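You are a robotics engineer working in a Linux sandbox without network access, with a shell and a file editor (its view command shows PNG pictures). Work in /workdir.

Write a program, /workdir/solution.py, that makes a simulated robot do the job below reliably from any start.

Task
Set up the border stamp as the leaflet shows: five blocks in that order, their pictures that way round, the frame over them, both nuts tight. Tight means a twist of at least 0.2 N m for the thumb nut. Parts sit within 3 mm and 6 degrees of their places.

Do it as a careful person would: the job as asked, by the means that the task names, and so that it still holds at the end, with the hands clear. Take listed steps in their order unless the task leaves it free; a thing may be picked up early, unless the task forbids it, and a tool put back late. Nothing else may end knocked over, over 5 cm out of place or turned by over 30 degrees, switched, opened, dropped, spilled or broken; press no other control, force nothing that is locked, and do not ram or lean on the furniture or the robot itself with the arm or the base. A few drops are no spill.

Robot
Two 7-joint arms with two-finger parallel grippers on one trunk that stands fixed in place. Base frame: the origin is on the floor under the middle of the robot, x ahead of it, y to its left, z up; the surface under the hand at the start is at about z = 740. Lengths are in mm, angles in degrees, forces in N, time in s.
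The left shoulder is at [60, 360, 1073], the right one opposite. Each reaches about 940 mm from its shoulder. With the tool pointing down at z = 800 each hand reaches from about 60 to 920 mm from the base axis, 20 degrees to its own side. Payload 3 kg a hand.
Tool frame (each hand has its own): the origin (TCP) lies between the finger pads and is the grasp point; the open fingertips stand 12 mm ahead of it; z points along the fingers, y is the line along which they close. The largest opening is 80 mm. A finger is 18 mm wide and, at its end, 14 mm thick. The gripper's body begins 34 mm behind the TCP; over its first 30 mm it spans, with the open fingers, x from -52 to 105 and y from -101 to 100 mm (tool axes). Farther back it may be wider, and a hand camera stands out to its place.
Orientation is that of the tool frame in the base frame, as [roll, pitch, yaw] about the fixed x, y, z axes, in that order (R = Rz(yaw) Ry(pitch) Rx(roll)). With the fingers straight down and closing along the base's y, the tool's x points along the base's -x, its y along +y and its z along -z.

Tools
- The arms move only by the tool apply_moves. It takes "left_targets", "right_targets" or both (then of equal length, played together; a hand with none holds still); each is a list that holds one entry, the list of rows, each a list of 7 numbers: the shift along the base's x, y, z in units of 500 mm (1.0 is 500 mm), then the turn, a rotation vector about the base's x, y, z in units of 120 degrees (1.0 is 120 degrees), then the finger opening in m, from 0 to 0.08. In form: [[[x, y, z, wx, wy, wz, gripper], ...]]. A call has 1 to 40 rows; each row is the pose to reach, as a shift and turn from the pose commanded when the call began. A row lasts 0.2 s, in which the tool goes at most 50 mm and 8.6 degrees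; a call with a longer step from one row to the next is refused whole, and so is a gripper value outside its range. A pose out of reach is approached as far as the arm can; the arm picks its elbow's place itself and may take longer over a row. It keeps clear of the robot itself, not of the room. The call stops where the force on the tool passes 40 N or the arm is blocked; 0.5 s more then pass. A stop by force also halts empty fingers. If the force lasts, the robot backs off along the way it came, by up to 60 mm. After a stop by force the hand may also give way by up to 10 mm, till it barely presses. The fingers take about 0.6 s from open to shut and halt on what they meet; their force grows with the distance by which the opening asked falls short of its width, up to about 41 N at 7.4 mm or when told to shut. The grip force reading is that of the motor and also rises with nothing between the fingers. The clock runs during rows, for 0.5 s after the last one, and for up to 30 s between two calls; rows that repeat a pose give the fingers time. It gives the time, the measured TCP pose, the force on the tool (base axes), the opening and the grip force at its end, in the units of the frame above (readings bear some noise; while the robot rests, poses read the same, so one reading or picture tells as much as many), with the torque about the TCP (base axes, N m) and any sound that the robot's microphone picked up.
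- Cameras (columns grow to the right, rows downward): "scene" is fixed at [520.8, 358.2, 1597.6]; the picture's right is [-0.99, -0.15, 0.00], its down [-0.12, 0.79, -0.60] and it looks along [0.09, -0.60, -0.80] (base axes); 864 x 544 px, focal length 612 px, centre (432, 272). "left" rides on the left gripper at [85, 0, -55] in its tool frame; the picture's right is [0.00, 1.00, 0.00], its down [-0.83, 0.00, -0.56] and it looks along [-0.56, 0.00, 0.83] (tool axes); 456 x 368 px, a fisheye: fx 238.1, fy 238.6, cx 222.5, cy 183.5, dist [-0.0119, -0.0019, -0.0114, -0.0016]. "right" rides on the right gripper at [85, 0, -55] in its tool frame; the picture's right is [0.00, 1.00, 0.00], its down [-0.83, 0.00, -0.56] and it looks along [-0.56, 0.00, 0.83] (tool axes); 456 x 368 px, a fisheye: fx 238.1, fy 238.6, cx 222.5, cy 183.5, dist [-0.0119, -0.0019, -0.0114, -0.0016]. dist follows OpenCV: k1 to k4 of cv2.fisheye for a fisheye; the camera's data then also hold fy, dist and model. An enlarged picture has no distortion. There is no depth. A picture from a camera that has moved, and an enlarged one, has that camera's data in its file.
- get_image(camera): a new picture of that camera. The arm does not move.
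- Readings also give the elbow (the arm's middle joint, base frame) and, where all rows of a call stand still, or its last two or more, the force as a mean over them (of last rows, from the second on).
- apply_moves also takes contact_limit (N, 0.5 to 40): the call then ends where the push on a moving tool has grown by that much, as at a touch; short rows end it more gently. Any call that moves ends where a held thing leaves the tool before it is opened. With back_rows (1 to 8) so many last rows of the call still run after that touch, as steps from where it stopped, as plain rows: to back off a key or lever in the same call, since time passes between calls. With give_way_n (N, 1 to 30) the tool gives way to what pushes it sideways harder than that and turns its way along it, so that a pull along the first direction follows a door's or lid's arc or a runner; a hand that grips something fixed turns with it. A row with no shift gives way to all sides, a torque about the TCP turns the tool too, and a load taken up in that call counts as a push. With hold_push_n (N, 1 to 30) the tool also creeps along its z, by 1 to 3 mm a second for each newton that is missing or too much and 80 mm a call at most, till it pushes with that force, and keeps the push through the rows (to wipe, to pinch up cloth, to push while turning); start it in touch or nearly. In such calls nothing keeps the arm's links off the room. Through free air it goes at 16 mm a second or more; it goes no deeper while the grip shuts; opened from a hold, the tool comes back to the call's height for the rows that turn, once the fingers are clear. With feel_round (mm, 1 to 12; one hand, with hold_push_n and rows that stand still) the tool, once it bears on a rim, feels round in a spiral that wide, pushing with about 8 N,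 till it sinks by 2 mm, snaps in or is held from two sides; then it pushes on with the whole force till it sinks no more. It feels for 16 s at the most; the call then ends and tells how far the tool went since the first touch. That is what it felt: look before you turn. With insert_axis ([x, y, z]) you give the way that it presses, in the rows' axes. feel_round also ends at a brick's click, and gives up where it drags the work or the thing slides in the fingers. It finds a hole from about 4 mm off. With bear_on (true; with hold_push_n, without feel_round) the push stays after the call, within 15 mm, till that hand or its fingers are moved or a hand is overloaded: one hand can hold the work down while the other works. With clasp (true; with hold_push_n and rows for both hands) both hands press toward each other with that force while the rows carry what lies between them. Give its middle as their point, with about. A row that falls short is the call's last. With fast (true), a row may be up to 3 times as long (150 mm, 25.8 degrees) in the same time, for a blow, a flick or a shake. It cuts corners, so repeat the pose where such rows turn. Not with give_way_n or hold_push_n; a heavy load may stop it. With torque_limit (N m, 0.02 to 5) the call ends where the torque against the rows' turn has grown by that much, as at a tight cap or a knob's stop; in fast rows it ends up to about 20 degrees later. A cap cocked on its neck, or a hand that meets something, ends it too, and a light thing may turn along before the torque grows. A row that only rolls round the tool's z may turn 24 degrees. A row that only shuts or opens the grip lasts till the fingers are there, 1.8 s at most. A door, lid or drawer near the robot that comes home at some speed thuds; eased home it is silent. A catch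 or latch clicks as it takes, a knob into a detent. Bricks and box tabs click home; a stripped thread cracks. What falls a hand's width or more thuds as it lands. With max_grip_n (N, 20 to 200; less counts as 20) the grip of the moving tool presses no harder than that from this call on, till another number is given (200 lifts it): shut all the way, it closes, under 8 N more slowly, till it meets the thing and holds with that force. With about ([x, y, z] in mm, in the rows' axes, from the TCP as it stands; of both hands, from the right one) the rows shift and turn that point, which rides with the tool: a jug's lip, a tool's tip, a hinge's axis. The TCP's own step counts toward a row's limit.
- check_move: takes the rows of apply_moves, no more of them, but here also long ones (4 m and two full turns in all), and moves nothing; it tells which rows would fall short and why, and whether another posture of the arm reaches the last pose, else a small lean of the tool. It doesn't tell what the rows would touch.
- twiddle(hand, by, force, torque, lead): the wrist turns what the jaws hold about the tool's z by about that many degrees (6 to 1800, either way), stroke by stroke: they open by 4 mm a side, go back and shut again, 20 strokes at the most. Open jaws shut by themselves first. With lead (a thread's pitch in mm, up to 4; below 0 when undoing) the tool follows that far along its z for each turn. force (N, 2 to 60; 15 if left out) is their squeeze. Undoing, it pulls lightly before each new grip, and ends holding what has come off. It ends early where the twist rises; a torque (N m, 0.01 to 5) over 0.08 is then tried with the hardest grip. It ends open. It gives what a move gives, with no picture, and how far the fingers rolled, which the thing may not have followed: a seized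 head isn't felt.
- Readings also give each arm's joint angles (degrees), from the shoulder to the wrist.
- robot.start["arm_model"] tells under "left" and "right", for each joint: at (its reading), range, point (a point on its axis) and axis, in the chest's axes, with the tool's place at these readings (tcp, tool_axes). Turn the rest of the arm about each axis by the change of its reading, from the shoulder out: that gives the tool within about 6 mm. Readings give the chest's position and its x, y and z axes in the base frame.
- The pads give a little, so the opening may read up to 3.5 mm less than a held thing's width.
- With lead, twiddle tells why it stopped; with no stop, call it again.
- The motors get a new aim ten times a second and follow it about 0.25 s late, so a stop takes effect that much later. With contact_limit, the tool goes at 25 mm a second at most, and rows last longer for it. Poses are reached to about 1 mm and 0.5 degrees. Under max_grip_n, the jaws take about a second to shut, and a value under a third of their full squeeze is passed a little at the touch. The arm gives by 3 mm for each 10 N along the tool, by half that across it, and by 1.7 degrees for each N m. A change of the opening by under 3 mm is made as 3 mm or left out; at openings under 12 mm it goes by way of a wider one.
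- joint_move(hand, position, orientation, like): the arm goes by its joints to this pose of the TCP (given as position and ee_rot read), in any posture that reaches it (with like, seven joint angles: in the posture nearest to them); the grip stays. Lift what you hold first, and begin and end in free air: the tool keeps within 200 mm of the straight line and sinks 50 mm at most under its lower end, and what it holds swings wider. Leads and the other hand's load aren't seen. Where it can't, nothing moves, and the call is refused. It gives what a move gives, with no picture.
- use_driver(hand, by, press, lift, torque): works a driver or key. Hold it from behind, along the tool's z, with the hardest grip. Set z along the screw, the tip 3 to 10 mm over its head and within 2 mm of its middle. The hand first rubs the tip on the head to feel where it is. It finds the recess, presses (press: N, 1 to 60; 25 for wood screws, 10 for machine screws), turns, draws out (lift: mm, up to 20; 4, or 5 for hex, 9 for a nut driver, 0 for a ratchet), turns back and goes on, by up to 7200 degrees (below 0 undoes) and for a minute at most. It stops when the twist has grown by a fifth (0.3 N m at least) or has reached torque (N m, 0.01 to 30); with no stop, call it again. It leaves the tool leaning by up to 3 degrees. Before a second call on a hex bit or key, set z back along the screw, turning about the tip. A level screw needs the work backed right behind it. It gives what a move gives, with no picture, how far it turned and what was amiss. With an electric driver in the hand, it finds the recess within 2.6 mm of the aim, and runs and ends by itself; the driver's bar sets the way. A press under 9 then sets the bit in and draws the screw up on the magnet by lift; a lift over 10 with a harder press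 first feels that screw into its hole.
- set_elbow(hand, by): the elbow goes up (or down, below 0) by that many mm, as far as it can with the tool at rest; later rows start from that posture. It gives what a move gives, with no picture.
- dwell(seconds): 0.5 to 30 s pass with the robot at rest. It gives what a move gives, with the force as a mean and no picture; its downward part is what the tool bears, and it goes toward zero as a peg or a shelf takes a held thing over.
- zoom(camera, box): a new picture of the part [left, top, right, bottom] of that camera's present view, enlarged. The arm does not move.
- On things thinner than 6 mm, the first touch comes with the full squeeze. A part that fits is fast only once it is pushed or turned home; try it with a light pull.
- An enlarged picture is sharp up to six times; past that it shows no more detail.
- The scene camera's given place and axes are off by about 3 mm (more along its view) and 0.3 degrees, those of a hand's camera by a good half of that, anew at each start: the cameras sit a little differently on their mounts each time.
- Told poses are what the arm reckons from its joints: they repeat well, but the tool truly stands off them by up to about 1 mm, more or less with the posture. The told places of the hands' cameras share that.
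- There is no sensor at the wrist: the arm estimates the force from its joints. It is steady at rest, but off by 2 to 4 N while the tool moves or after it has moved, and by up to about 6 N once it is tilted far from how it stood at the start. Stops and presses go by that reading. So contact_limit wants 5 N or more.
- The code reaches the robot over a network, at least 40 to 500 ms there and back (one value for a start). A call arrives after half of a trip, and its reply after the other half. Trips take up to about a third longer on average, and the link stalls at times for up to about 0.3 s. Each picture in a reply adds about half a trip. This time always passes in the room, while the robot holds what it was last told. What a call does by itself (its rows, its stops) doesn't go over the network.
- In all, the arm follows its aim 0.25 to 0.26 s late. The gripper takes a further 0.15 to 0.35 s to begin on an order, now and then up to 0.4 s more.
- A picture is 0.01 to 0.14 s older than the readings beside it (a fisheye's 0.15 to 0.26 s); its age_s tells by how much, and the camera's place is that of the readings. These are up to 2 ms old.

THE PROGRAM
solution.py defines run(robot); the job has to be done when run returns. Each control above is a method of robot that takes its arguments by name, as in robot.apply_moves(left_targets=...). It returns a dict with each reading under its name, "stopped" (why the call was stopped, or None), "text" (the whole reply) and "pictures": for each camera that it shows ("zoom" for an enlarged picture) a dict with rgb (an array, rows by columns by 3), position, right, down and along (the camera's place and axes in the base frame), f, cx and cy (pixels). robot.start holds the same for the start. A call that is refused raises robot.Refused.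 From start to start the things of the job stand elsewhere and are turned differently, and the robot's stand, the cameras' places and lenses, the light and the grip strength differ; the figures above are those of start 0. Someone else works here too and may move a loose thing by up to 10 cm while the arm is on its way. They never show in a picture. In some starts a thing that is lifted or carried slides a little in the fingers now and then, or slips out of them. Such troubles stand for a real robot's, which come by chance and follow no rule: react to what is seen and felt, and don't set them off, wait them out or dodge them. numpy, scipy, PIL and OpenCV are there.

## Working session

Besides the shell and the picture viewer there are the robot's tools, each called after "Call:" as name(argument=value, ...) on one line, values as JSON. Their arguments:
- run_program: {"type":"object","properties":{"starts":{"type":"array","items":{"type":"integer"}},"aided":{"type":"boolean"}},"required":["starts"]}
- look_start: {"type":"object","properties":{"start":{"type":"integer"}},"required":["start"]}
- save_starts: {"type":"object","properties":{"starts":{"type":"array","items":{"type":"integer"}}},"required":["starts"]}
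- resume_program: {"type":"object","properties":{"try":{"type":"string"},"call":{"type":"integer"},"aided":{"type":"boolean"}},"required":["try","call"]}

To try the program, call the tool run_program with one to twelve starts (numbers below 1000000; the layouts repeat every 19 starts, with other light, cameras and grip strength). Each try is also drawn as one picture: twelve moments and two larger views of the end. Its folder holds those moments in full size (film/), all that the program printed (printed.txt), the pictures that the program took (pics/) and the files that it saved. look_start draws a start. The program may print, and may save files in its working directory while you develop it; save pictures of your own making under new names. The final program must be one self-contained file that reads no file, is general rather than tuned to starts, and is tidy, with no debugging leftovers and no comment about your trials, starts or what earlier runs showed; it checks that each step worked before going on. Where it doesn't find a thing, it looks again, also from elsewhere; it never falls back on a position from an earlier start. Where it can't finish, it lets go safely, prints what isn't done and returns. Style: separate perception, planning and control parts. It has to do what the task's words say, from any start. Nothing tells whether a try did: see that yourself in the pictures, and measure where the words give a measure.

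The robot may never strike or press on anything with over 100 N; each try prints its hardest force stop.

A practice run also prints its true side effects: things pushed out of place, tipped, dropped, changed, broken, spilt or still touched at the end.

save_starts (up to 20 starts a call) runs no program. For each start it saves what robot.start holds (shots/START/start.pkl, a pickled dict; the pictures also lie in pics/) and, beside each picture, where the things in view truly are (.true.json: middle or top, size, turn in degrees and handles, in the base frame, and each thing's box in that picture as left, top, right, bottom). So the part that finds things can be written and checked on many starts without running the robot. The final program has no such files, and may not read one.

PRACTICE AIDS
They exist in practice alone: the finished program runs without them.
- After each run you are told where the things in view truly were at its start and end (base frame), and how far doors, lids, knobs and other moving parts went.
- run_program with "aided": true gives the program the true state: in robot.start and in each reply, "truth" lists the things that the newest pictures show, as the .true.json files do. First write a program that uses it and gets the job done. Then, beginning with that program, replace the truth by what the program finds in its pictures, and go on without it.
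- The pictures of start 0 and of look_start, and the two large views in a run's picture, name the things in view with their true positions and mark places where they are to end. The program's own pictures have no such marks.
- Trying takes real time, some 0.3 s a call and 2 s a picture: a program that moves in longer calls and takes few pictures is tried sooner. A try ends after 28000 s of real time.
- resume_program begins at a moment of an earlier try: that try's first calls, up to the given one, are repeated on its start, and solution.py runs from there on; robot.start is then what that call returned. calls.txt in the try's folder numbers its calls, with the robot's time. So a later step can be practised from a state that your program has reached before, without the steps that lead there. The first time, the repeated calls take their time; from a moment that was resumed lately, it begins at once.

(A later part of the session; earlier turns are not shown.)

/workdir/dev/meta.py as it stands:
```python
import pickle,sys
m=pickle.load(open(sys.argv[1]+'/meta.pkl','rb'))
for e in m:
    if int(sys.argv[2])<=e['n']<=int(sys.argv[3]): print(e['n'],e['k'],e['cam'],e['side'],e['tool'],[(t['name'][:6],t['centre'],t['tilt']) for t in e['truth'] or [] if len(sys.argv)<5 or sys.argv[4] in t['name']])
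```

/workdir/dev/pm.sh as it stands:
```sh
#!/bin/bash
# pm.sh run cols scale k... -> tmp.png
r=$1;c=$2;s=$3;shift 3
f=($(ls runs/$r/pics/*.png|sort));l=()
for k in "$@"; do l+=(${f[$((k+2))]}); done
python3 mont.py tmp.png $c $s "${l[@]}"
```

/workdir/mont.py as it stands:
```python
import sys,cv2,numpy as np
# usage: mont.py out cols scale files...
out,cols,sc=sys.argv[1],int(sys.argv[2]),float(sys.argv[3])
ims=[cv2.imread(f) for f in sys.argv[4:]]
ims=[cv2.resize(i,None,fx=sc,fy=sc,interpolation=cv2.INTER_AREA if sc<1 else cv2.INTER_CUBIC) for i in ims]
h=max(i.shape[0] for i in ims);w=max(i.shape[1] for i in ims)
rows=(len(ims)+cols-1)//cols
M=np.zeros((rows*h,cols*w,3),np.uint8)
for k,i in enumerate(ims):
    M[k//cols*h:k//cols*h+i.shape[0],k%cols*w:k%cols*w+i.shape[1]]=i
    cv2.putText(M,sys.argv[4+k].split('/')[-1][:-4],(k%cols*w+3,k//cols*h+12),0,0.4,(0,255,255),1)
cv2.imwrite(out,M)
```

View /workdir/tmp.png

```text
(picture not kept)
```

```bash
cd /workdir && sed -n 1,330p src/p3_vision.py
```

```text
# ======================================================================================
# Perception: pictures and colours
# ======================================================================================

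# Where each block colour lies in the chroma plane: hue, saturation and its spread.
COLOURS = {"orange": (53, 0.56, 0.20), "yellow": (76, 0.49, 0.21), "pink": (13, 0.21, 0.10),
           "blue": (-107, 0.40, 0.18), "red": (34, 0.58, 0.24), "green": (142, 0.36, 0.16)}


def chroma(rgb):
    """Where colours lie in the chroma plane, whatever their brightness."""
    red, green, blue = np.moveaxis(rgb + 2, -1, 0)
    return np.array([1.225 * (red - green), 0.707 * (red + green - 2 * blue)]) / (red + green + blue)


class Camera:
    """What sets a hand's camera apart: how far off its told place it sits, and its colour cast."""

    GRIPPER_TINT = np.array([1.03, 1.005, 0.965])  # of the grey body along the picture's lower edge

    def __init__(self, picture):
        self.offset, self.calibrated = np.zeros(3), False
        rows, columns, _ = picture["rgb"].shape
        strip = picture["rgb"][int(0.94 * rows):, int(0.3 * columns):int(0.7 * columns)]
        gains = self.GRIPPER_TINT / (np.median(strip, axis=(0, 1)) + 1.0)
        self.gains = (gains / gains.mean()).astype(np.float32)

    def balanced(self, rgb):
        return np.minimum(rgb * self.gains, 255 * self.gains.min())


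class View:
    """A picture with its camera, the hand that bears it and other things that may hide a part."""

    def __init__(self, picture, camera, hand=Boxes(), others=Boxes()):
        left, _, right = np.linalg.svd(np.transpose([picture[k] for k in ("right", "down", "along")]))
        self.axes = left @ right
        self.eye = np.asarray(picture["position"], float) + self.axes @ camera.offset
        self.focal = np.array([picture["f"], picture.get("fy", picture["f"])])
        self.centre = np.array([picture["cx"], picture["cy"]]) - 0.5
        self.fisheye = np.asarray(picture["dist"]) if picture.get("model") == "fisheye" else None
        self.rgb = cv2.GaussianBlur(camera.balanced(picture["rgb"]), (0, 0), 0.7)
        self.size = np.array(self.rgb.shape[1::-1])
        self.hand, self.blind = hand, hand + others
        self._cues = {}

    def _bend(self, angle):
        return 1 + sum(k * angle ** (2 * n + 2) for n, k in enumerate(self.fisheye))

    def project(self, points):
        local = (points - self.eye) @ self.axes
        if self.fisheye is None:
            return self.centre + self.focal * local[..., :2] / np.maximum(local[..., 2:], 1e-3)
        angle = np.minimum(np.arctan2(np.linalg.norm(local[..., :2], axis=-1), local[..., 2]), 1.4)
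        return self.centre + self.focal * unit(local[..., :2]) * (angle * self._bend(angle))[..., None]

    def rays(self, pixels):
        flat = (np.asarray(pixels, float) - self.centre) / self.focal
        if self.fisheye is not None:
            radius = angle = np.linalg.norm(flat, axis=-1, keepdims=True)
            for _ in range(4):
                angle = np.minimum(radius / self._bend(angle), 1.4)
            flat = unit(flat) * np.tan(angle)
        return unit(np.concatenate([flat, np.ones_like(flat[..., :1])], axis=-1) @ self.axes.T)

    def on_level(self, pixel, height):
        """Where the ray through a pixel meets the level plane at this height."""
        ray = self.rays(pixel)
        return self.eye + ray * (height - self.eye[2]) / min(ray[2], -1e-3)

    def pixel_size(self, point):
        return float(np.linalg.norm(point - self.eye) / self.focal[0])

    def covers(self, points, border=3):
        pixels = self.project(points)
        inside = ((pixels > border) & (pixels < self.size - 1 - border)).all(-1)
        return inside & (unit(points - self.eye) @ self.axes[:, 2] > 0.5)

    def shows(self, points):
        return self.covers(points) & ~self.blind.hide(self.eye, points)

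    def sample(self, image, points):
        """The image at a two-dimensional array of points in space."""
        pixels = self.project(points).astype(np.float32)
        return cv2.remap(image, pixels, None, cv2.INTER_LINEAR, borderMode=cv2.BORDER_REPLICATE)

    def cue(self, name):
        """An image that is above zero where the picture looks like the named material."""
        if name not in self._cues:
            self._cues[name] = self._make_cue(name).astype(np.float32)
        return self._cues[name]

    def _make_cue(self, name):
        u, v = chroma(self.rgb)

        def tint(hue, saturation, spread, width):
            cos, sin = np.cos(np.radians(hue)), np.sin(np.radians(hue))
            off = np.hypot((u * cos + v * sin - saturation) / spread, (v * cos - u * sin) / width)
            return np.clip(2 * (1 - off), -1, 1)

        if name in COLOURS:
            return tint(*COLOURS[name], 0.085 if name == "pink" else 0.11)
        if name == "wood":
            return tint(56, 0.21, 0.13, 0.08)
        if name == "warm":
            return (0.4 * u + 0.92 * v) / 0.1
        if name == "ground":
            return np.clip(np.minimum(-0.85 * u - 0.53 * v - 0.03, 0.24 - np.hypot(u, v)) / 0.03, -1, 1)
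        if name == "grey":
            return np.clip((0.115 - np.hypot(u, v)) / 0.05, -1.5, 1)
        if name == "bright":
            total = self.rgb.sum(2) + 6
            return np.log(total / np.median(total)) / 0.25
        if name == "pale":
            return np.minimum(np.minimum(self.cue("grey"), -self.cue("ground")), self.cue("bright") + 1)
        if name == "not pale":
            return -self.cue("pale")
        raise KeyError(name)

    @cached_property
    def clear_pixels(self):
        """Mask of the pixels that the lens shows past the hand."""
        rows, columns = np.mgrid[2:self.size[1]:4, 2:self.size[0]:4]
        far = self.eye + 2000 * self.rays(np.c_[columns.ravel(), rows.ravel()])
        clear = ~self.hand.hide(self.eye, far) & (unit(far - self.eye) @ self.axes[:, 2] > 0.55)
        clear = ndimage.binary_erosion(clear.reshape(rows.shape), iterations=2, border_value=1)
        return cv2.resize(clear.astype(np.uint8), tuple(self.size), interpolation=cv2.INTER_NEAREST) > 0

    def sees_clearly(self, grid):
        return self.covers(grid) & (self.sample(self.clear_pixels.astype(np.float32), grid) > 0.5)


def plane_grid(pose, xs, ys):
    """Points of a pose's x-y plane, with x along the columns and y along the rows."""
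    x, y = np.meshgrid(xs, ys)
    return carry(pose, np.stack([x, y, np.zeros_like(x)], axis=-1))


def blobs(mask, least):
    """The connected parts of a mask that have at least so many pixels, with holes filled."""
    count, labels, stats, _ = cv2.connectedComponentsWithStats(mask.astype(np.uint8))
    return [ndimage.binary_fill_holes(labels == k) for k in range(1, count)
            if stats[k, cv2.CC_STAT_AREA] >= least]


def middle_of(mask):
    return np.argwhere(mask).mean(0)[::-1]


# ======================================================================================
# Perception: finding things in a wide picture
# ======================================================================================

def find_strip(views, height, cues, inside, around, yaws):
    """Best level placement of a flat shape; returns (pose, match from 0 to 1).

    `inside` and `around` are rectangles (x from, x to, y from, y to) in the shape's frame,
    which should show the first and the second of the cues.
    """
    step = 3.0
    xs, ys = np.arange(280, 1100, step), np.arange(-750, 450, step)
    grid = plane_grid(shift(z=height), xs, ys)
    weights = [view.sees_clearly(grid) * 1e6 / ((grid - view.eye) ** 2).sum(-1) for view in views]
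    maps = [((0.005 + sum(weight * (view.sample(view.cue(name), grid) > 0) for view, weight in zip(views, weights)))
             / (0.01 + sum(weights))).astype(np.float32) for name in cues]
    radius = np.ceil(np.abs(around).max() * 1.1 / step)
    offsets = np.arange(-radius, radius + 1) * step
    best = (None, 0.0)
    for yaw in yaws:
        x, y, _ = np.moveaxis(plane_grid(turn(Z, -yaw), offsets, offsets), -1, 0)
        match = 1.0
        for image, group in [(maps[0], inside)] + [(maps[1], [span]) for span in around]:
            kernel = sum((x > a) & (x < b) & (y > c) & (y < d) for a, b, c, d in group).astype(np.float32)
            share = cv2.filter2D(image, -1, kernel / kernel.sum(), borderType=cv2.BORDER_CONSTANT)
            match = match * (share if image is maps[0] else 0.6 + 0.4 * share)
        row, column = np.unravel_index(match.argmax(), match.shape)
        if match[row, column] > best[1]:
            best = (shift(xs[column], ys[row], height) @ turn(Z, yaw), float(match[row, column]))
    return best


def spot_holder(views):
    around = [(-70, 70, 28, 40), (-70, 70, -62, -50), (134, 146, -25, 25), (-146, -134, -25, 25)]
    pose, match = find_strip(views, HOLDER_Z, ("wood", "ground"), [(-120, 120, -21, 21)], around,
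                             np.arange(-180, 0, 4.0))
    return pose if match > 0.45 else None


def spot_frame(views, height):
    inside = [(-112, -65, -20, 20), (65, 112, -20, 20), (-65, 65, 12, 20), (-65, 65, -20, -12)]
    around = [(-110, 110, 25, 31), (-110, 110, -34, -28), (118, 126, -20, 20), (-126, -118, -20, 20),
              (-58, 58, -6, 6)]
    pose, match = find_strip(views, height, ("pale", "not pale"), inside, around, np.arange(-180, 0, 3.0))
    return pose @ shift(z=-FRAME_SIZE[2]) if match > 0.4 else None


def spot_leaflet(views):
    around = [(-200, 200, -14, -2), (-230, -216, -4, 10), (216, 230, -4, 10)]
    pose, match = find_strip(views, TABLE_Z, ("pale", "ground"), [(-208, 208, 2, 12)], around,
                             np.arange(-130, -49, 2.0))
    return pose @ turn(X, LEAFLET_LEAN) if match > 0.5 else None


def ground_around(view, place, radius):
    """The share of a circle round a place that shows the mat or the table."""
    angles = np.linspace(0, 2 * np.pi, 40, endpoint=False)
    ring = place + radius * np.c_[np.cos(angles), np.sin(angles), np.zeros(40)]
    return float(np.mean(view.sample(view.cue("ground"), ring[None]) > 0))


def spot_blocks(view, colour, height):
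    """Candidates (score, place) for the block of this colour."""
    found = []
    mask = ndimage.binary_opening((view.cue(colour) > 0) & view.clear_pixels, np.ones((2, 2)))
    for blob in blobs(ndimage.binary_closing(mask, iterations=2), 25):
        place = view.on_level(middle_of(blob), height)
        area = blob.sum() * view.pixel_size(place) ** 2
        ground = ground_around(view, place, 38)
        if 200 < area < 2200 and ground > 0.15 and view.pixel_size(place) < 2.6:
            found.append((min(area / 700, 1) * min(ground / 0.4, 1) - 0.1 * view.pixel_size(place), place))
    return found


def spot_nuts(view, height):
    """Candidates (score, place) for nuts: colourless discs on the ground, best with a brass eye."""
    xs, ys = (np.arange(-420, 420, 1.5) + view.eye[k] for k in (0, 1))
    grid = plane_grid(shift(z=height), xs, ys)
    seen = view.sees_clearly(grid)
    radius = np.hypot(*np.mgrid[-16:17, -16:17]) * 1.5

    def mean_over(image, inner, outer):
        kernel = ((radius >= inner) & (radius <= outer)).astype(np.float32)
        return cv2.filter2D(image.astype(np.float32), -1, kernel / kernel.sum())

    ground, grey, warm, bright = (view.sample(view.cue(name), grid)
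                                  for name in ("ground", "grey", "warm", "bright"))
    body = mean_over(seen & (ground < 0.3) & (grey > -0.3) & (bright < 2.5), 6.5, 11)
    free = mean_over(ground > 0, 19, 24)
    brass = mean_over(warm, 0, 5) - mean_over(warm, 7, 11)
    score = body * np.clip(free / 0.7, 0, 1) * np.clip(0.45 + brass, 0, 1.5)
    peaks = (score > 0.35) & (score == ndimage.maximum_filter(score, 21))
    return [(score[tuple(at)] / 1.5 - 0.1 * view.pixel_size(grid[tuple(at)]), grid[tuple(at)])
            for at in np.argwhere(peaks)]


# ======================================================================================
# Perception: fitting a part's outline to close pictures
# ======================================================================================

@dataclass
class Edges:
    """Points on edges; across each, along its normal, the cue falls (None: any contrast will do)."""
    points: np.ndarray
    normals: np.ndarray
    cue: str | None

    def only(self, keep):
        return Edges(self.points[keep], self.normals[keep], self.cue)

    def at(self, pose):
        return Edges(carry(pose, self.points), self.normals @ pose[:3, :3].T, self.cue)


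@dataclass
class Fit:
    pose: np.ndarray
    support: float  # the share of the visible outline that the pictures bear out


def sight_normals(points, tangents, outward, eye):
    """Directions across both the edge and the line of sight, pointing out of the part."""
    normals = unit(np.cross(tangents, points - eye))
    return normals * np.where((normals * outward).sum(-1, keepdims=True) < 0, -1, 1)


def line_edges(start, end, outward, eye, cue, spacing=2.0):
    start, end = np.array(start, float), np.array(end, float)
    points = np.linspace(start, end, max(2, int(np.linalg.norm(end - start) / spacing)))
    return Edges(points, sight_normals(points, end - start, np.asarray(outward), eye), cue)


def rectangle_edges(x, size, height, eye, cue, corner=1.5, hole=False):
    """The sides of a level rectangle around (x, 0), less its corners."""
    a, b = np.array(size[:2]) / 2
    sides = [((x - a + corner, side * b, height), (x + a - corner, side * b, height), side * Y)
             for side in (-1, 1)]
    sides += [((x + side * a, corner - b, height), (x + side * a, b - corner, height), side * X)
              for side in (-1, 1)]
    return [line_edges(start, end, -out if hole else out, eye, cue) for start, end, out in sides]


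def circle_edges(centre, radius, eye, cue, count=40, hole=False):
    angles = np.linspace(0, 2 * np.pi, count, endpoint=False)
    radial = np.c_[np.cos(angles), np.sin(angles), np.zeros(count)]
    points = centre + radius * radial
    return Edges(points, sight_normals(points, np.cross(Z, radial), -radial if hole else radial, eye), cue)


def cylinder_edges(foot, radius, height, eye, cue, spacing=1.0):
    """The two straight sides of an upright cylinder's silhouette."""
    toward = (eye - foot) * (1, 1, 0)
    angle = np.degrees(np.arccos(min(radius / np.linalg.norm(toward), 1.0)))
    sides = [turn(Z, side * angle)[:3, :3] @ unit(toward) for side in (-1, 1)]
    return [line_edges(foot + radius * out + Z, foot + radius * out + (height - 1) * Z, out, eye, cue, spacing)
            for out in sides]


def block_outline(colour, glare=0.0):
    """The silhouette of the two rounded boxes that make a block.

    Faces seen at less than the angle `glare` are left out, as they may mirror the room.
    """
    def outline(eye):
        points, normals = [np.empty((0, 3))], [np.empty((0, 3))]
        for k in (0, 1):
            middle, core = BLOCK.poses[k, :3, 3], BLOCK.halves[k] - BLOCK_ROUNDING
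            other = Boxes(BLOCK.poses[1 - k], BLOCK.halves[1 - k] + 0.2)
            for along, corner in itertools.product(range(3), CORNERS):
                if corner[along] > 0:
                    continue
                tangent = np.eye(3)[along]
                start, outward = middle + corner * core, corner * (1 - tangent)
                line = line_edges(start, start + 2 * core * tangent, outward, eye, colour, 1.2)
                if ((line.normals[0] * outward >= 0).all()
                        and (unit(eye - start) * outward).max() >= np.sin(np.radians(glare))):
                    rim = line.points + BLOCK_ROUNDING * line.normals
                    free = ~other.hide(eye, rim, -np.inf)
                    points.append(rim[free])
```

```bash
cd /workdir
echo == 2; grep -n "nut\|MISHAP\|measure_holder\|leaflet" runs/026_start2/out.txt | cut -c1-170 | head -40; echo == 11; tail -32 runs/026_start11/out.txt | cut -c1-170
```

```text
== 2
7:[19 p9 t32] leaflet [ 901. -172.  744.] -84 [('orange', 0.09), ('yellow', 0.0), ('pink', 0.16), ('blue', 0.07), ('red', 0.31)]
10:[25 p12 t42]  see nut 1 l0.98 [ 833. -252.  747.] err[-0.3  0.6  0.2] yaw39 tilt0/0 
11:[27 p13 t46]  see nut 2 r0.99 [ 833. -252.  746.] err[ 0.3  0.8 -0.7] yaw39 tilt0/0 
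17:[39 p19 t63]  see nut 1 l1.00 [611. 154. 754.] err[-0.1 -0.3  0.4] yaw81 tilt0/0 
18:[41 p20 t67]  see nut 2 r0.99 [611. 154. 753.] err[-0.2  0.3 -0.8] yaw81 tilt0/0 
31:[79 p28 t126]   measure_holder 0.91 [ 698.1 -148.6  792.8] -89.9 [([698.0, -149.0], -90.0)]
40:[105 p34 t163]   measure_holder 0.89 [ 698.  -148.6  792.8] -89.9 [([698.0, -149.0], -90.0)]
51:[135 p42 t205]   measure_holder 0.77 [ 698.  -148.3  792.8] -89.8 [([698.0, -149.0], -90.0)]
67:[183 p52 t281]   measure_holder 0.67 [ 698.  -148.3  792.8] -89.9 [([698.0, -149.0], -90.0)]
76:[211 p58 t323] MISHAP the holder cannot be made out
89:[250 p69 t383] MISHAP the holder cannot be made out
102:[286 p80 t439] MISHAP the holder cannot be made out
114:[321 p89 t494] MISHAP the holder cannot be made out
126:[356 p98 t549] MISHAP the holder cannot be made out
134:[375 p103 t584] MISHAP the red block is not where it was
143:[398 p110 t616]   measure_holder 0.72 [ 697.9 -148.1  792.8] -89.9 [([698.0, -149.0], -90.0)]
159:[432 p122 t658]   measure_holder 0.82 [ 697.7 -148.5  792.8] -89.6 [([698.0, -149.0], -90.0)]
164:[444 p125 t681]  see left nut 1 r0.99 [610. 154. 754.] err[-0.8  0.4  0.1] yaw81 tilt0/0 
165:[446 p126 t685]  see left nut 2 r0.99 [611. 154. 753.] err[-0.2  0.5 -0.8] yaw81 tilt0/0 
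166:[446 p126 t685] STEP left nut right lean0 w26 skew0 open41 seat
167:[448 p127 t689]  see left nut 1 r1.00 [611. 154. 754.] err[-0.4  0.2 -0.1] yaw81 tilt0/0 
174:[472 p132 t722]  see left nut 1 r1.00 [698. -48. 811.] err[ 0.2 -0.5 -0. ] yaw-180 tilt0/0 
175:[474 p133 t724]  see left nut 1 r1.00 [698. -48. 811.] err[ 0.1 -0.4  0.2] yaw-180 tilt0/0 
177:[484 p134 t805]  see left nut 1 r0.96 [698. -48. 808.] err[-0.   0.7  0.1] yaw-179 tilt0/0 
178:[486 p135 t809]  see left nut 2 r0.94 [698. -49. 807.] err[ 0.1  0.1 -0.7] yaw-179 tilt0/0 
179:[488 p136 t812]  see left nut 1 r0.99 [698. -49. 808.] err[ 0.3 -0.1 -0.2] yaw-179 tilt0/0 
181:[498 p137 t892]  see left nut 1 r0.93 [699. -47. 808.] err[-0.5  2.4  2.5] yaw-180 tilt0/0 
182:[500 p138 t895]  see left nut 2 r0.88 [699. -49. 805.] err[ 0.2  0.2 -0.5] yaw-180 tilt0/0 
183:[502 p139 t898]  see right nut 1 r0.98 [ 833. -252.  747.] err[-0.1  0.7  0. ] yaw39 tilt0/0 
184:[504 p140 t902]  see right nut 2 r0.99 [ 833. -252.  746.] err[ 0.4  0.8 -0.7] yaw39 tilt0/0 
186:[506 p141 t904] MISHAP the hand cannot get at the right nut
187:[509 p142 t908]  see right nut 1 r0.99 [ 833. -253.  747.] err[ 0.4 -0.   0.1] yaw39 tilt0/0 
188:[511 p143 t912]  see right nut 2 r0.99 [ 833. -252.  746.] err[ 0.2  0.6 -0.9] yaw39 tilt0/0 
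189:[511 p143 t912] MISHAP the hand cannot get at the right nut
190:[514 p144 t916]  see right nut 1 r1.00 [ 834. -252.  748.] err[0.9 0.8 0.6] yaw39 tilt0/0 
191:[517 p145 t925]  see right nut 2 r1.00 [ 833. -252.  746.] err[-0.1  0.5 -0.9] yaw39 tilt0/0 
192:[517 p145 t925] MISHAP the hand cannot get at the right nut
193:[520 p146 t929]  see right nut 1 r1.00 [ 833. -252.  747.] err[-0.   1.4  0.4] yaw39 tilt0/0 
194:[522 p147 t932]  see right nut 2 r0.99 [ 833. -252.  746.] err[ 0.2  0.6 -0.7] yaw39 tilt0/0 
195:[522 p147 t932] MISHAP the hand cannot get at the right nut
== 11
[373 p101 t841]  see left nut 2 r0.88 [647. -50. 804.] err[-0.7 -1.1 -0.5] yaw58 tilt0/0 
[376 p102 t847]  see right nut 1 r0.99 [ 647. -250.  805.] err[-0.4 -1.  -0. ] yaw-30 tilt0/0 
[383 p102 t864]  proof (0.27, 100) False [ 646.8 -250.1  813.9    0.1   -0.2  -10.3] grip 25.3
[387 p103 t869]  see right nut 1 r0.92 [ 646. -250.  805.] err[-0.9 -0.9  0.1] yaw-59 tilt0/0 
[389 p104 t873]  see right nut 2 r0.93 [ 646. -250.  805.] err[-0.6 -1.  -0.4] yaw-59 tilt0/0 
[391 p105 t875]  see right nut 1 r1.00 [ 646. -250.  805.] err[-0.5 -1.1 -0.1] yaw-59 tilt0/0 
[398 p105 t889]    stopped: apply_moves stopped in row 11 (right hand): the torque grew by the amount asked; the commanded pose is now the measured one 
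[398 p105 t889]  proof (0.27, 100) True [ 646.7 -250.4  813.7   -0.3    0.1   44.3] grip 25.1
[399 p105 t895]  proof (0.45, 45) False [ 647.  -249.9  813.4   -0.3    0.4   -0.4] grip 25.1
[403 p106 t900]  see right nut 1 r0.95 [ 646. -250.  805.] err[-0.4 -0.7 -0.1] yaw-61 tilt0/0 
[405 p107 t904]  see right nut 2 r0.93 [ 646. -250.  805.] err[-0.4 -0.7 -0.1] yaw-61 tilt0/0 
[407 p108 t906]  see orange block 1 r0.96 [647. -99. 803.] err[ 0.2 -1.1 -1.4] yaw-1 tilt0/0 
[409 p109 t910]  see orange block 2 r0.90 [647. -98. 804.] err[-0.1 -0.1 -0.8] yaw-0 tilt0/0 
[411 p110 t912]  see red block 1 r0.95 [ 649. -200.  800.] err[ 1.8  1.1 -4. ] yaw-0 tilt0/0 
[413 p111 t916]  see red block 2 r0.85 [ 644. -202.  804.] err[-2.6 -0.7 -0.1] yaw1 tilt7/0 
[413 p111 t916]   find_holder  [ 644.4 -149.9  792.8] -92.7 [([647.0, -149.0], -90.0)]
[413 p111 t916] REVIEW
[415 p112 t920]  see orange block 1 r1.00 [647. -98. 804.] err[ 0.1 -0.1 -0.8] yaw-2 tilt0/0 
[416 p113 t920]  see yellow block 1 r0.82 [ 646. -124.  804.] err[-0.6 -0.2 -0.6] yaw178 tilt0/0 
[417 p114 t920]  see pink block 1 r0.59 l0.97 [ 657. -151.  783.] err[ 10.   -1.4 -23. ] yaw174 tilt161/0 unoriented
[419 p115 t923]  see pink block 1 r0.93 [ 652. -148.  798.] err[ 5.1  2.1 -5.9] yaw-1 tilt8/0 
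[421 p116 t928]  see pink block 2 r0.54 l0.85 [ 647. -150.  804.] err[-0.2 -0.2 -0.4] yaw-1 tilt0/0 
[423 p117 t935]  see blue block 1 r0.61 l0.95 [ 660. -176.  782.] err[ 12.9  -0.5 -23.3] yaw-177 tilt157/0 unoriented
[425 p118 t938]  see blue block 1 r1.00 [ 645. -176.  805.] err[-2.  -1.1  0.3] yaw-0 tilt0/0 
[428 p119 t944]  see blue block 2 r1.00 [ 646. -176.  804.] err[-0.9 -0.8 -0.9] yaw-0 tilt0/0 
[431 p120 t950]  see red block 1 r0.00 l0.93 [ 659. -208.  788.] err[ 12.   -7.  -17.6] yaw-178 tilt143/0 unoriented
[433 p121 t952]  see red block 1 r0.93 [ 649. -200.  799.] err[ 2.2  1.3 -5. ] yaw0 tilt0/0 
[435 p122 t956]  see red block 2 r1.00 [ 646. -201.  804.] err[-1.2 -0.1 -0.8] yaw-0 tilt0/0 
[437 p123 t960]  see frame 1 r0.66 l0.90 [ 664. -147.  764.] err[ 17.    2.9 -30.9] yaw0 tilt2/0 
[439 p124 t963]  see frame 1 r0.69 l- NOT at [ 644. -150.  796.]
[442 p125 t975]  see frame 1 r0.96 [ 648. -151.  797.] err[ 0.7 -0.6  2.2] yaw-0 tilt2/0 
[444 p125 t982] END real 1566s
```

```bash
cd /workdir && echo == 12; grep -n -B6 -A3 "MISHAP" runs/026_start12/out.txt | cut -c1-170 | head -50; echo == 9;  grep  -B2 -A3 "MISHAP" runs/026_start9/out.txt | cut -c1-150 | head -60
```

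```text
== 12
48-[124 p40 t201]   _view_holder 0.59 0.57 0.91 0.54 0.59 [ 648.2 -247.8  792.8] -90.1 [([648.0, -249.0], -90.0)]
49-[125 p41 t201]   _view_holder 0.60 0.52 0.91 0.54 0.59 [ 648.2 -247.8  792.8] -90.1 [([648.0, -249.0], -90.0)]
50-[125 p41 t201] calib left True [-0.28 -1.33  1.22]
51-[128 p42 t210]  see pink block 1 r1.00 [ 490. -395.  753.] err[ 1.5 -0.4  0.5] yaw0 tilt98/98 unoriented
52-[135 p42 t221]  picked w 19.3
53-[136 p43 t221]  load h0.98 [1.2 0.2] err[ 2.7 -0.8  0.8] yaw0 tilt98/98 w 19.3
54:[138 p43 t223] MISHAP it found no way there; nothing moved
55-[144 p44 t233]  load h0.94 [1.2 0. ] err[ 1.4  0.5 -2.3] yaw0 tilt25/25 w 19.3
56-[149 p44 t242]  lowered -2.5
57-[156 p45 t257]  see pink block 1 r0.29 l0.97 [471.  59. 759.] err[-0.3  0.6 -0. ] yaw0 tilt0/0 
--
85-[235 p63 t369] REVIEW
86-[237 p64 t373]  see orange block 1 r1.00 [ 649. -196.  804.] err[ 0.5  0.9 -0.7] yaw0 tilt0/0 
87-[238 p65 t373]  see yellow block 1 r0.89 [ 648. -222.  804.] err[ 0.1  0.3 -0.6] yaw-0 tilt0/0 
88-[239 p66 t373]  see pink block 1 r1.00 [ 648. -248.  804.] err[-0.   0.2 -0.7] yaw-0 tilt0/0 
89-[241 p67 t375]  see blue block 1 r0.87 [ 648. -274.  804.] err[0.2 1.4 0.1] yaw-0 tilt0/0 
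90-[242 p68 t375]  see red block 1 r1.00 [ 648. -300.  804.] err[ 0.2  1.1 -0.7] yaw-0 tilt0/0 
91:[242 p68 t375] MISHAP the hand cannot get at the frame
92-[244 p69 t378]  see frame 1 r1.00 [ 463. -247.  742.] err[ 0.4  1.2 -0.7] yaw-0 tilt1/0 
93-[244 p69 t378] STEP frame left lean1 w44 skew0 open59 rest[ 463. -247.  742.] tilt0
94-[247 p70 t385]  see frame 1 r1.00 [ 464. -247.  742.] err[ 1.4  1.4 -0.9] yaw-0 tilt0/0 
== 9
[72 p26 t122]  load h1.00 [0.4 0.3] err[-0.2 -0.3 -0.2] yaw-0 tilt0/0 w 19.5
[73 p26 t125]    stopped: apply_moves stopped in row 10 (right hand): the held thing left the tool; the commanded pose is now the measured one 
[73 p26 t125] MISHAP the orange block has slipped out of the fingers
[75 p27 t127]  see orange block 1 l- NOT at [ 624. -231.  760.]
[77 p28 t131]  see orange block 1 l- NOT at [ 624. -231.  760.]
[81 p30 t136]  see orange block 1 l1.00 [ 541. -352.  760.] err[-1.6  0.4  0.9] yaw-180 tilt98/98 unoriented
--
[91 p35 t153]  see orange block 1 r1.00 [ 542. -352.  759.] err[-0.9  0.   0.3] yaw-180 tilt97/98 unoriented
[98 p35 t166]    stopped: apply_moves stopped in row 7 (right hand): the held thing left the tool; the commanded pose is now the measured one 
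[98 p35 t166] MISHAP the orange block has slipped out of the fingers
[101 p36 t170]  see orange block 1 l1.00 [ 540. -318.  758.] err[-1.3 -1.2  0. ] yaw-175 tilt92/92 unoriented
[103 p37 t174]  see orange block 2 r0.96 [ 540. -317.  757.] err[-0.9 -0.3 -1.3] yaw-166 tilt92/92 unoriented
[105 p38 t176]  see right nut 1 r0.99 [ 531. -291.  754.] err[-1.3  0.4  0.5] yaw-34 tilt0/0 
--
[133 p45 t226] STEP orange block right lean13 w20 skew0 open35 rest[ 462. -399.  762.] tilt20
[135 p46 t228]  see orange block 1 r1.00 [ 461. -398.  750.] err[-1.2  0.4 -0.8] yaw6 tilt93/92 
[135 p46 t228] MISHAP the orange block lies otherwise than it did
[136 p46 t231] STEP orange block right lean13 w20 skew0 open35 rest[ 462. -399.  762.] tilt20
[138 p47 t232]  see orange block 1 r1.00 [ 461. -398.  750.] err[-1.2  0.5 -0.6] yaw4 tilt93/92 
[145 p47 t244]  picked w 19.1
--
[170 p52 t293]  load h0.98 [1.1 0.2] err[-0.2 -0.4 -0.9] yaw0 tilt0/0 w 19.5
[171 p52 t296]    stopped: apply_moves stopped in row 9 (right hand): the held thing left the tool; the commanded pose is now the measured one 
[171 p52 t296] MISHAP the orange block has slipped out of the fingers
[174 p53 t300]  see orange block 1 l- NOT at [ 638. -110.  760.]
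[176 p54 t304]  see orange block 1 l- NOT at [ 638. -110.  760.]
[180 p56 t309]  see orange block 1 l- NOT at [ 602. -148.  764.]
--
[358 p96 t588]  load h0.95 [0.5 0.3] err[-0.4  0.1 -0.6] yaw0 tilt0/1 w 19.5
[359 p96 t590]    stopped: apply_moves stopped in row 5 (right hand): the held thing left the tool; the commanded pose is now the measured one 
[359 p96 t590] MISHAP the red block has slipped out of the fingers
[361 p97 t592]  see red block 1 l1.00 [712. 115. 766.] err[-0.1  0.2 -0.5] yaw-0 tilt0/0 
[361 p97 t592] STEP red block right lean10 w20 skew0 open35 seat
[363 p98 t594]  see red block 1 r1.00 [712. 115. 766.] err[ 0.4  0.1 -0.3] yaw-0 tilt0/0 
--
[396 p109 t642]  see frame 1 r1.00 [ 461. -199.  743.] err[-0.6  0.3 -0. ] yaw-0 tilt0/0 
[403 p109 t654]    stopped: apply_moves stopped in row 5 (right hand): the held thing left the tool; the commanded pose is now the measured one 
[403 p109 t654] MISHAP the frame has slipped out of the fingers
[406 p110 t658]  see frame 1 l1.00 [ 459. -198.  744.] err[-0.8 -0.1  0.8] yaw0 tilt0/0 
[408 p111 t661]  see right nut 1 r1.00 [ 532. -291.  754.] err[-0.4 -0.5  0.1] yaw-34 tilt0/0 
[410 p112 t665]  see right nut 2 r0.99 [ 531. -291.  753.] err[-0.6  0.1 -0.9] yaw-34 tilt0/0 
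```

```bash
cd /workdir && for s in 6 7 8 9 11 12 15 16 17; do echo "== $s"; awk '/twiddle/ && !/stopped:/ {printf "TW(%s %s z%s) ", $5,$6,$10} /proof/ {printf "P%s%s g%s ", $5,$7,$NF} /see (left|right) nut 2/ && /80[0-9]\.\]/ {printf "[%s %s] ", substr($5,1,1),$(NF-1)} END{print ""}' runs/026_start$s/out.txt; done; grep -h "stopped: twiddle" runs/026_*/out.txt | cut -d']' -f2 | sort | uniq -c; grep -h -B3 -A6 "MISHAP" runs/026_start16/out.txt | cut -c1-170
```

```text
== 6
TW(2273 False z0.4) [l yaw61] TW(1169 False z0.3) [l yaw61] TW(2185 False z817.5) [r yaw-91] TW(1128 False z813.9) [r yaw-92] P(0.27,True g35.4 P(0.45,False g35.1 [l yaw24] P(0.27,True g34.8 P(0.45,True g35.0 [r yaw-107] 
== 7
TW(2446 False z-0.) [l yaw-120] TW(1148 False z-0.5) [l yaw-121] TW(2341 False z817.3) [r yaw60] TW(1115 False z813.6) [r yaw61] P(0.27,True g41.2 P(0.45,True g41.5 [l yaw-149] P(0.27,True g41.1 P(0.45,True g41.5 [r yaw28] 
== 8
TW(2370 False z0.2) [l yaw179] TW(1215 False z0.3) [l yaw179] TW(2321 False z817.6) [r yaw29] TW(1141 False z813.2) [r yaw30] P(0.27,True g27.3 P(0.45,False g26.4 [l yaw141] P(0.27,True g26.9 P(0.45,False g27.4 [r yaw-4] 
== 9
TW(2361 False z-0.1) [l yaw-29] TW(1124 False z-0.3) [l yaw-29] TW(2371 False z819.) [r yaw0] TW(1216 False z815.1) [r yaw0] P(0.27,True g32.9 P(0.45,True g33.0 [l yaw-68] P(0.27,True g33.3 P(0.45,True g32.8 [r yaw-19] 
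== 11
TW(2357 False z0.2) [l yaw90] TW(1174 False z0.5) [l yaw93] TW(2147 False z816.9) [r yaw-31] TW(1226 False z815.) [r yaw-30] P(0.27,True g24.9 P(0.45,False g25.7 [l yaw58] P(0.27,False g25.3 [r yaw-59] P(0.27,True g25.1 P(0.45,False g25.1 [r yaw-61] 
== 12
TW(2326 False z817.8) [r yaw-118] TW(1127 False z813.7) [r yaw-117] TW(2366 False z817.4) [l yaw-120] TW(1144 False z815.) [l yaw-118] P(0.27,True g42.4 P(0.45,True g42.4 [r yaw-158] P(0.27,True g42.0 P(0.45,True g41.8 [l yaw-149] 
== 15
TW(2402 False z-0.1) [l yaw-120] TW(1184 False z812.8) [l yaw-120] TW(2280 False z816.2) [r yaw89] TW(1135 False z812.4) [r yaw88] P(0.27,True g32.8 P(0.45,True g31.4 [l yaw-138] P(0.27,True g32.1 P(0.45,True g32.3 [r yaw59] 
== 16
TW(2322 False z818.) [r yaw60] TW(1146 False z814.8) [r yaw58] TW(2348 False z-0.5) [l yaw151] TW(1220 False z-0.5) [l yaw152] P(0.27,True g19.8 P(0.45,False g19.9 [r yaw31] P(0.27,True g19.6 P(0.45,False g20.4 [l yaw119] 
== 17
TW(2282 False z-0.3) [l yaw120] TW(1224 False z0.5) [l yaw119] TW(2300 False z816.7) [r yaw92] TW(1227 False z814.) [r yaw92] P(0.27,True g32.8 P(0.45,True g32.8 [l yaw81] P(0.27,True g33.1 P(0.45,True g33.1 [r yaw66] 
[364 p94 t704]  load h1.00 [1.1 0.9] err[-0.1 -0.1 -0. ] yaw71 tilt1/0 w 26.3
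[366 p95 t706]  load h0.99 [0.3 0.1] err[-0.6 -0.  -0.8] yaw90 tilt0/0 w 26.3
[371 p96 t713]  load h1.00 [0.2 0.2] err[-0.2 -0.7 -0.7] yaw90 tilt0/0 w 26.3
[372 p97 t713] MISHAP the stud cannot be made out
[375 p98 t717]  load h1.00 [0.5 0.2] err[ 0.1 -0.4 -0.5] yaw90 tilt0/0 w 26.3
[378 p98 t723]  lowered 0.1
[383 p99 t732]  see orange block 1 r1.00 [ 698. -147.  804.] err[ 0.1 -0.3 -0.5] yaw0 tilt0/0 
[385 p100 t736]  see orange block 2 r1.00 [ 697. -147.  804.] err[-0.5 -0.2 -0.6] yaw0 tilt0/0 
[387 p101 t738]  see red block 1 r1.00 [ 698. -251.  804.] err[-0.  -0.1 -0.5] yaw1 tilt0/0 
[389 p102 t742]  see red block 2 r1.00 [ 698. -251.  804.] err[-0.2 -0.1 -0.7] yaw0 tilt0/0 
```

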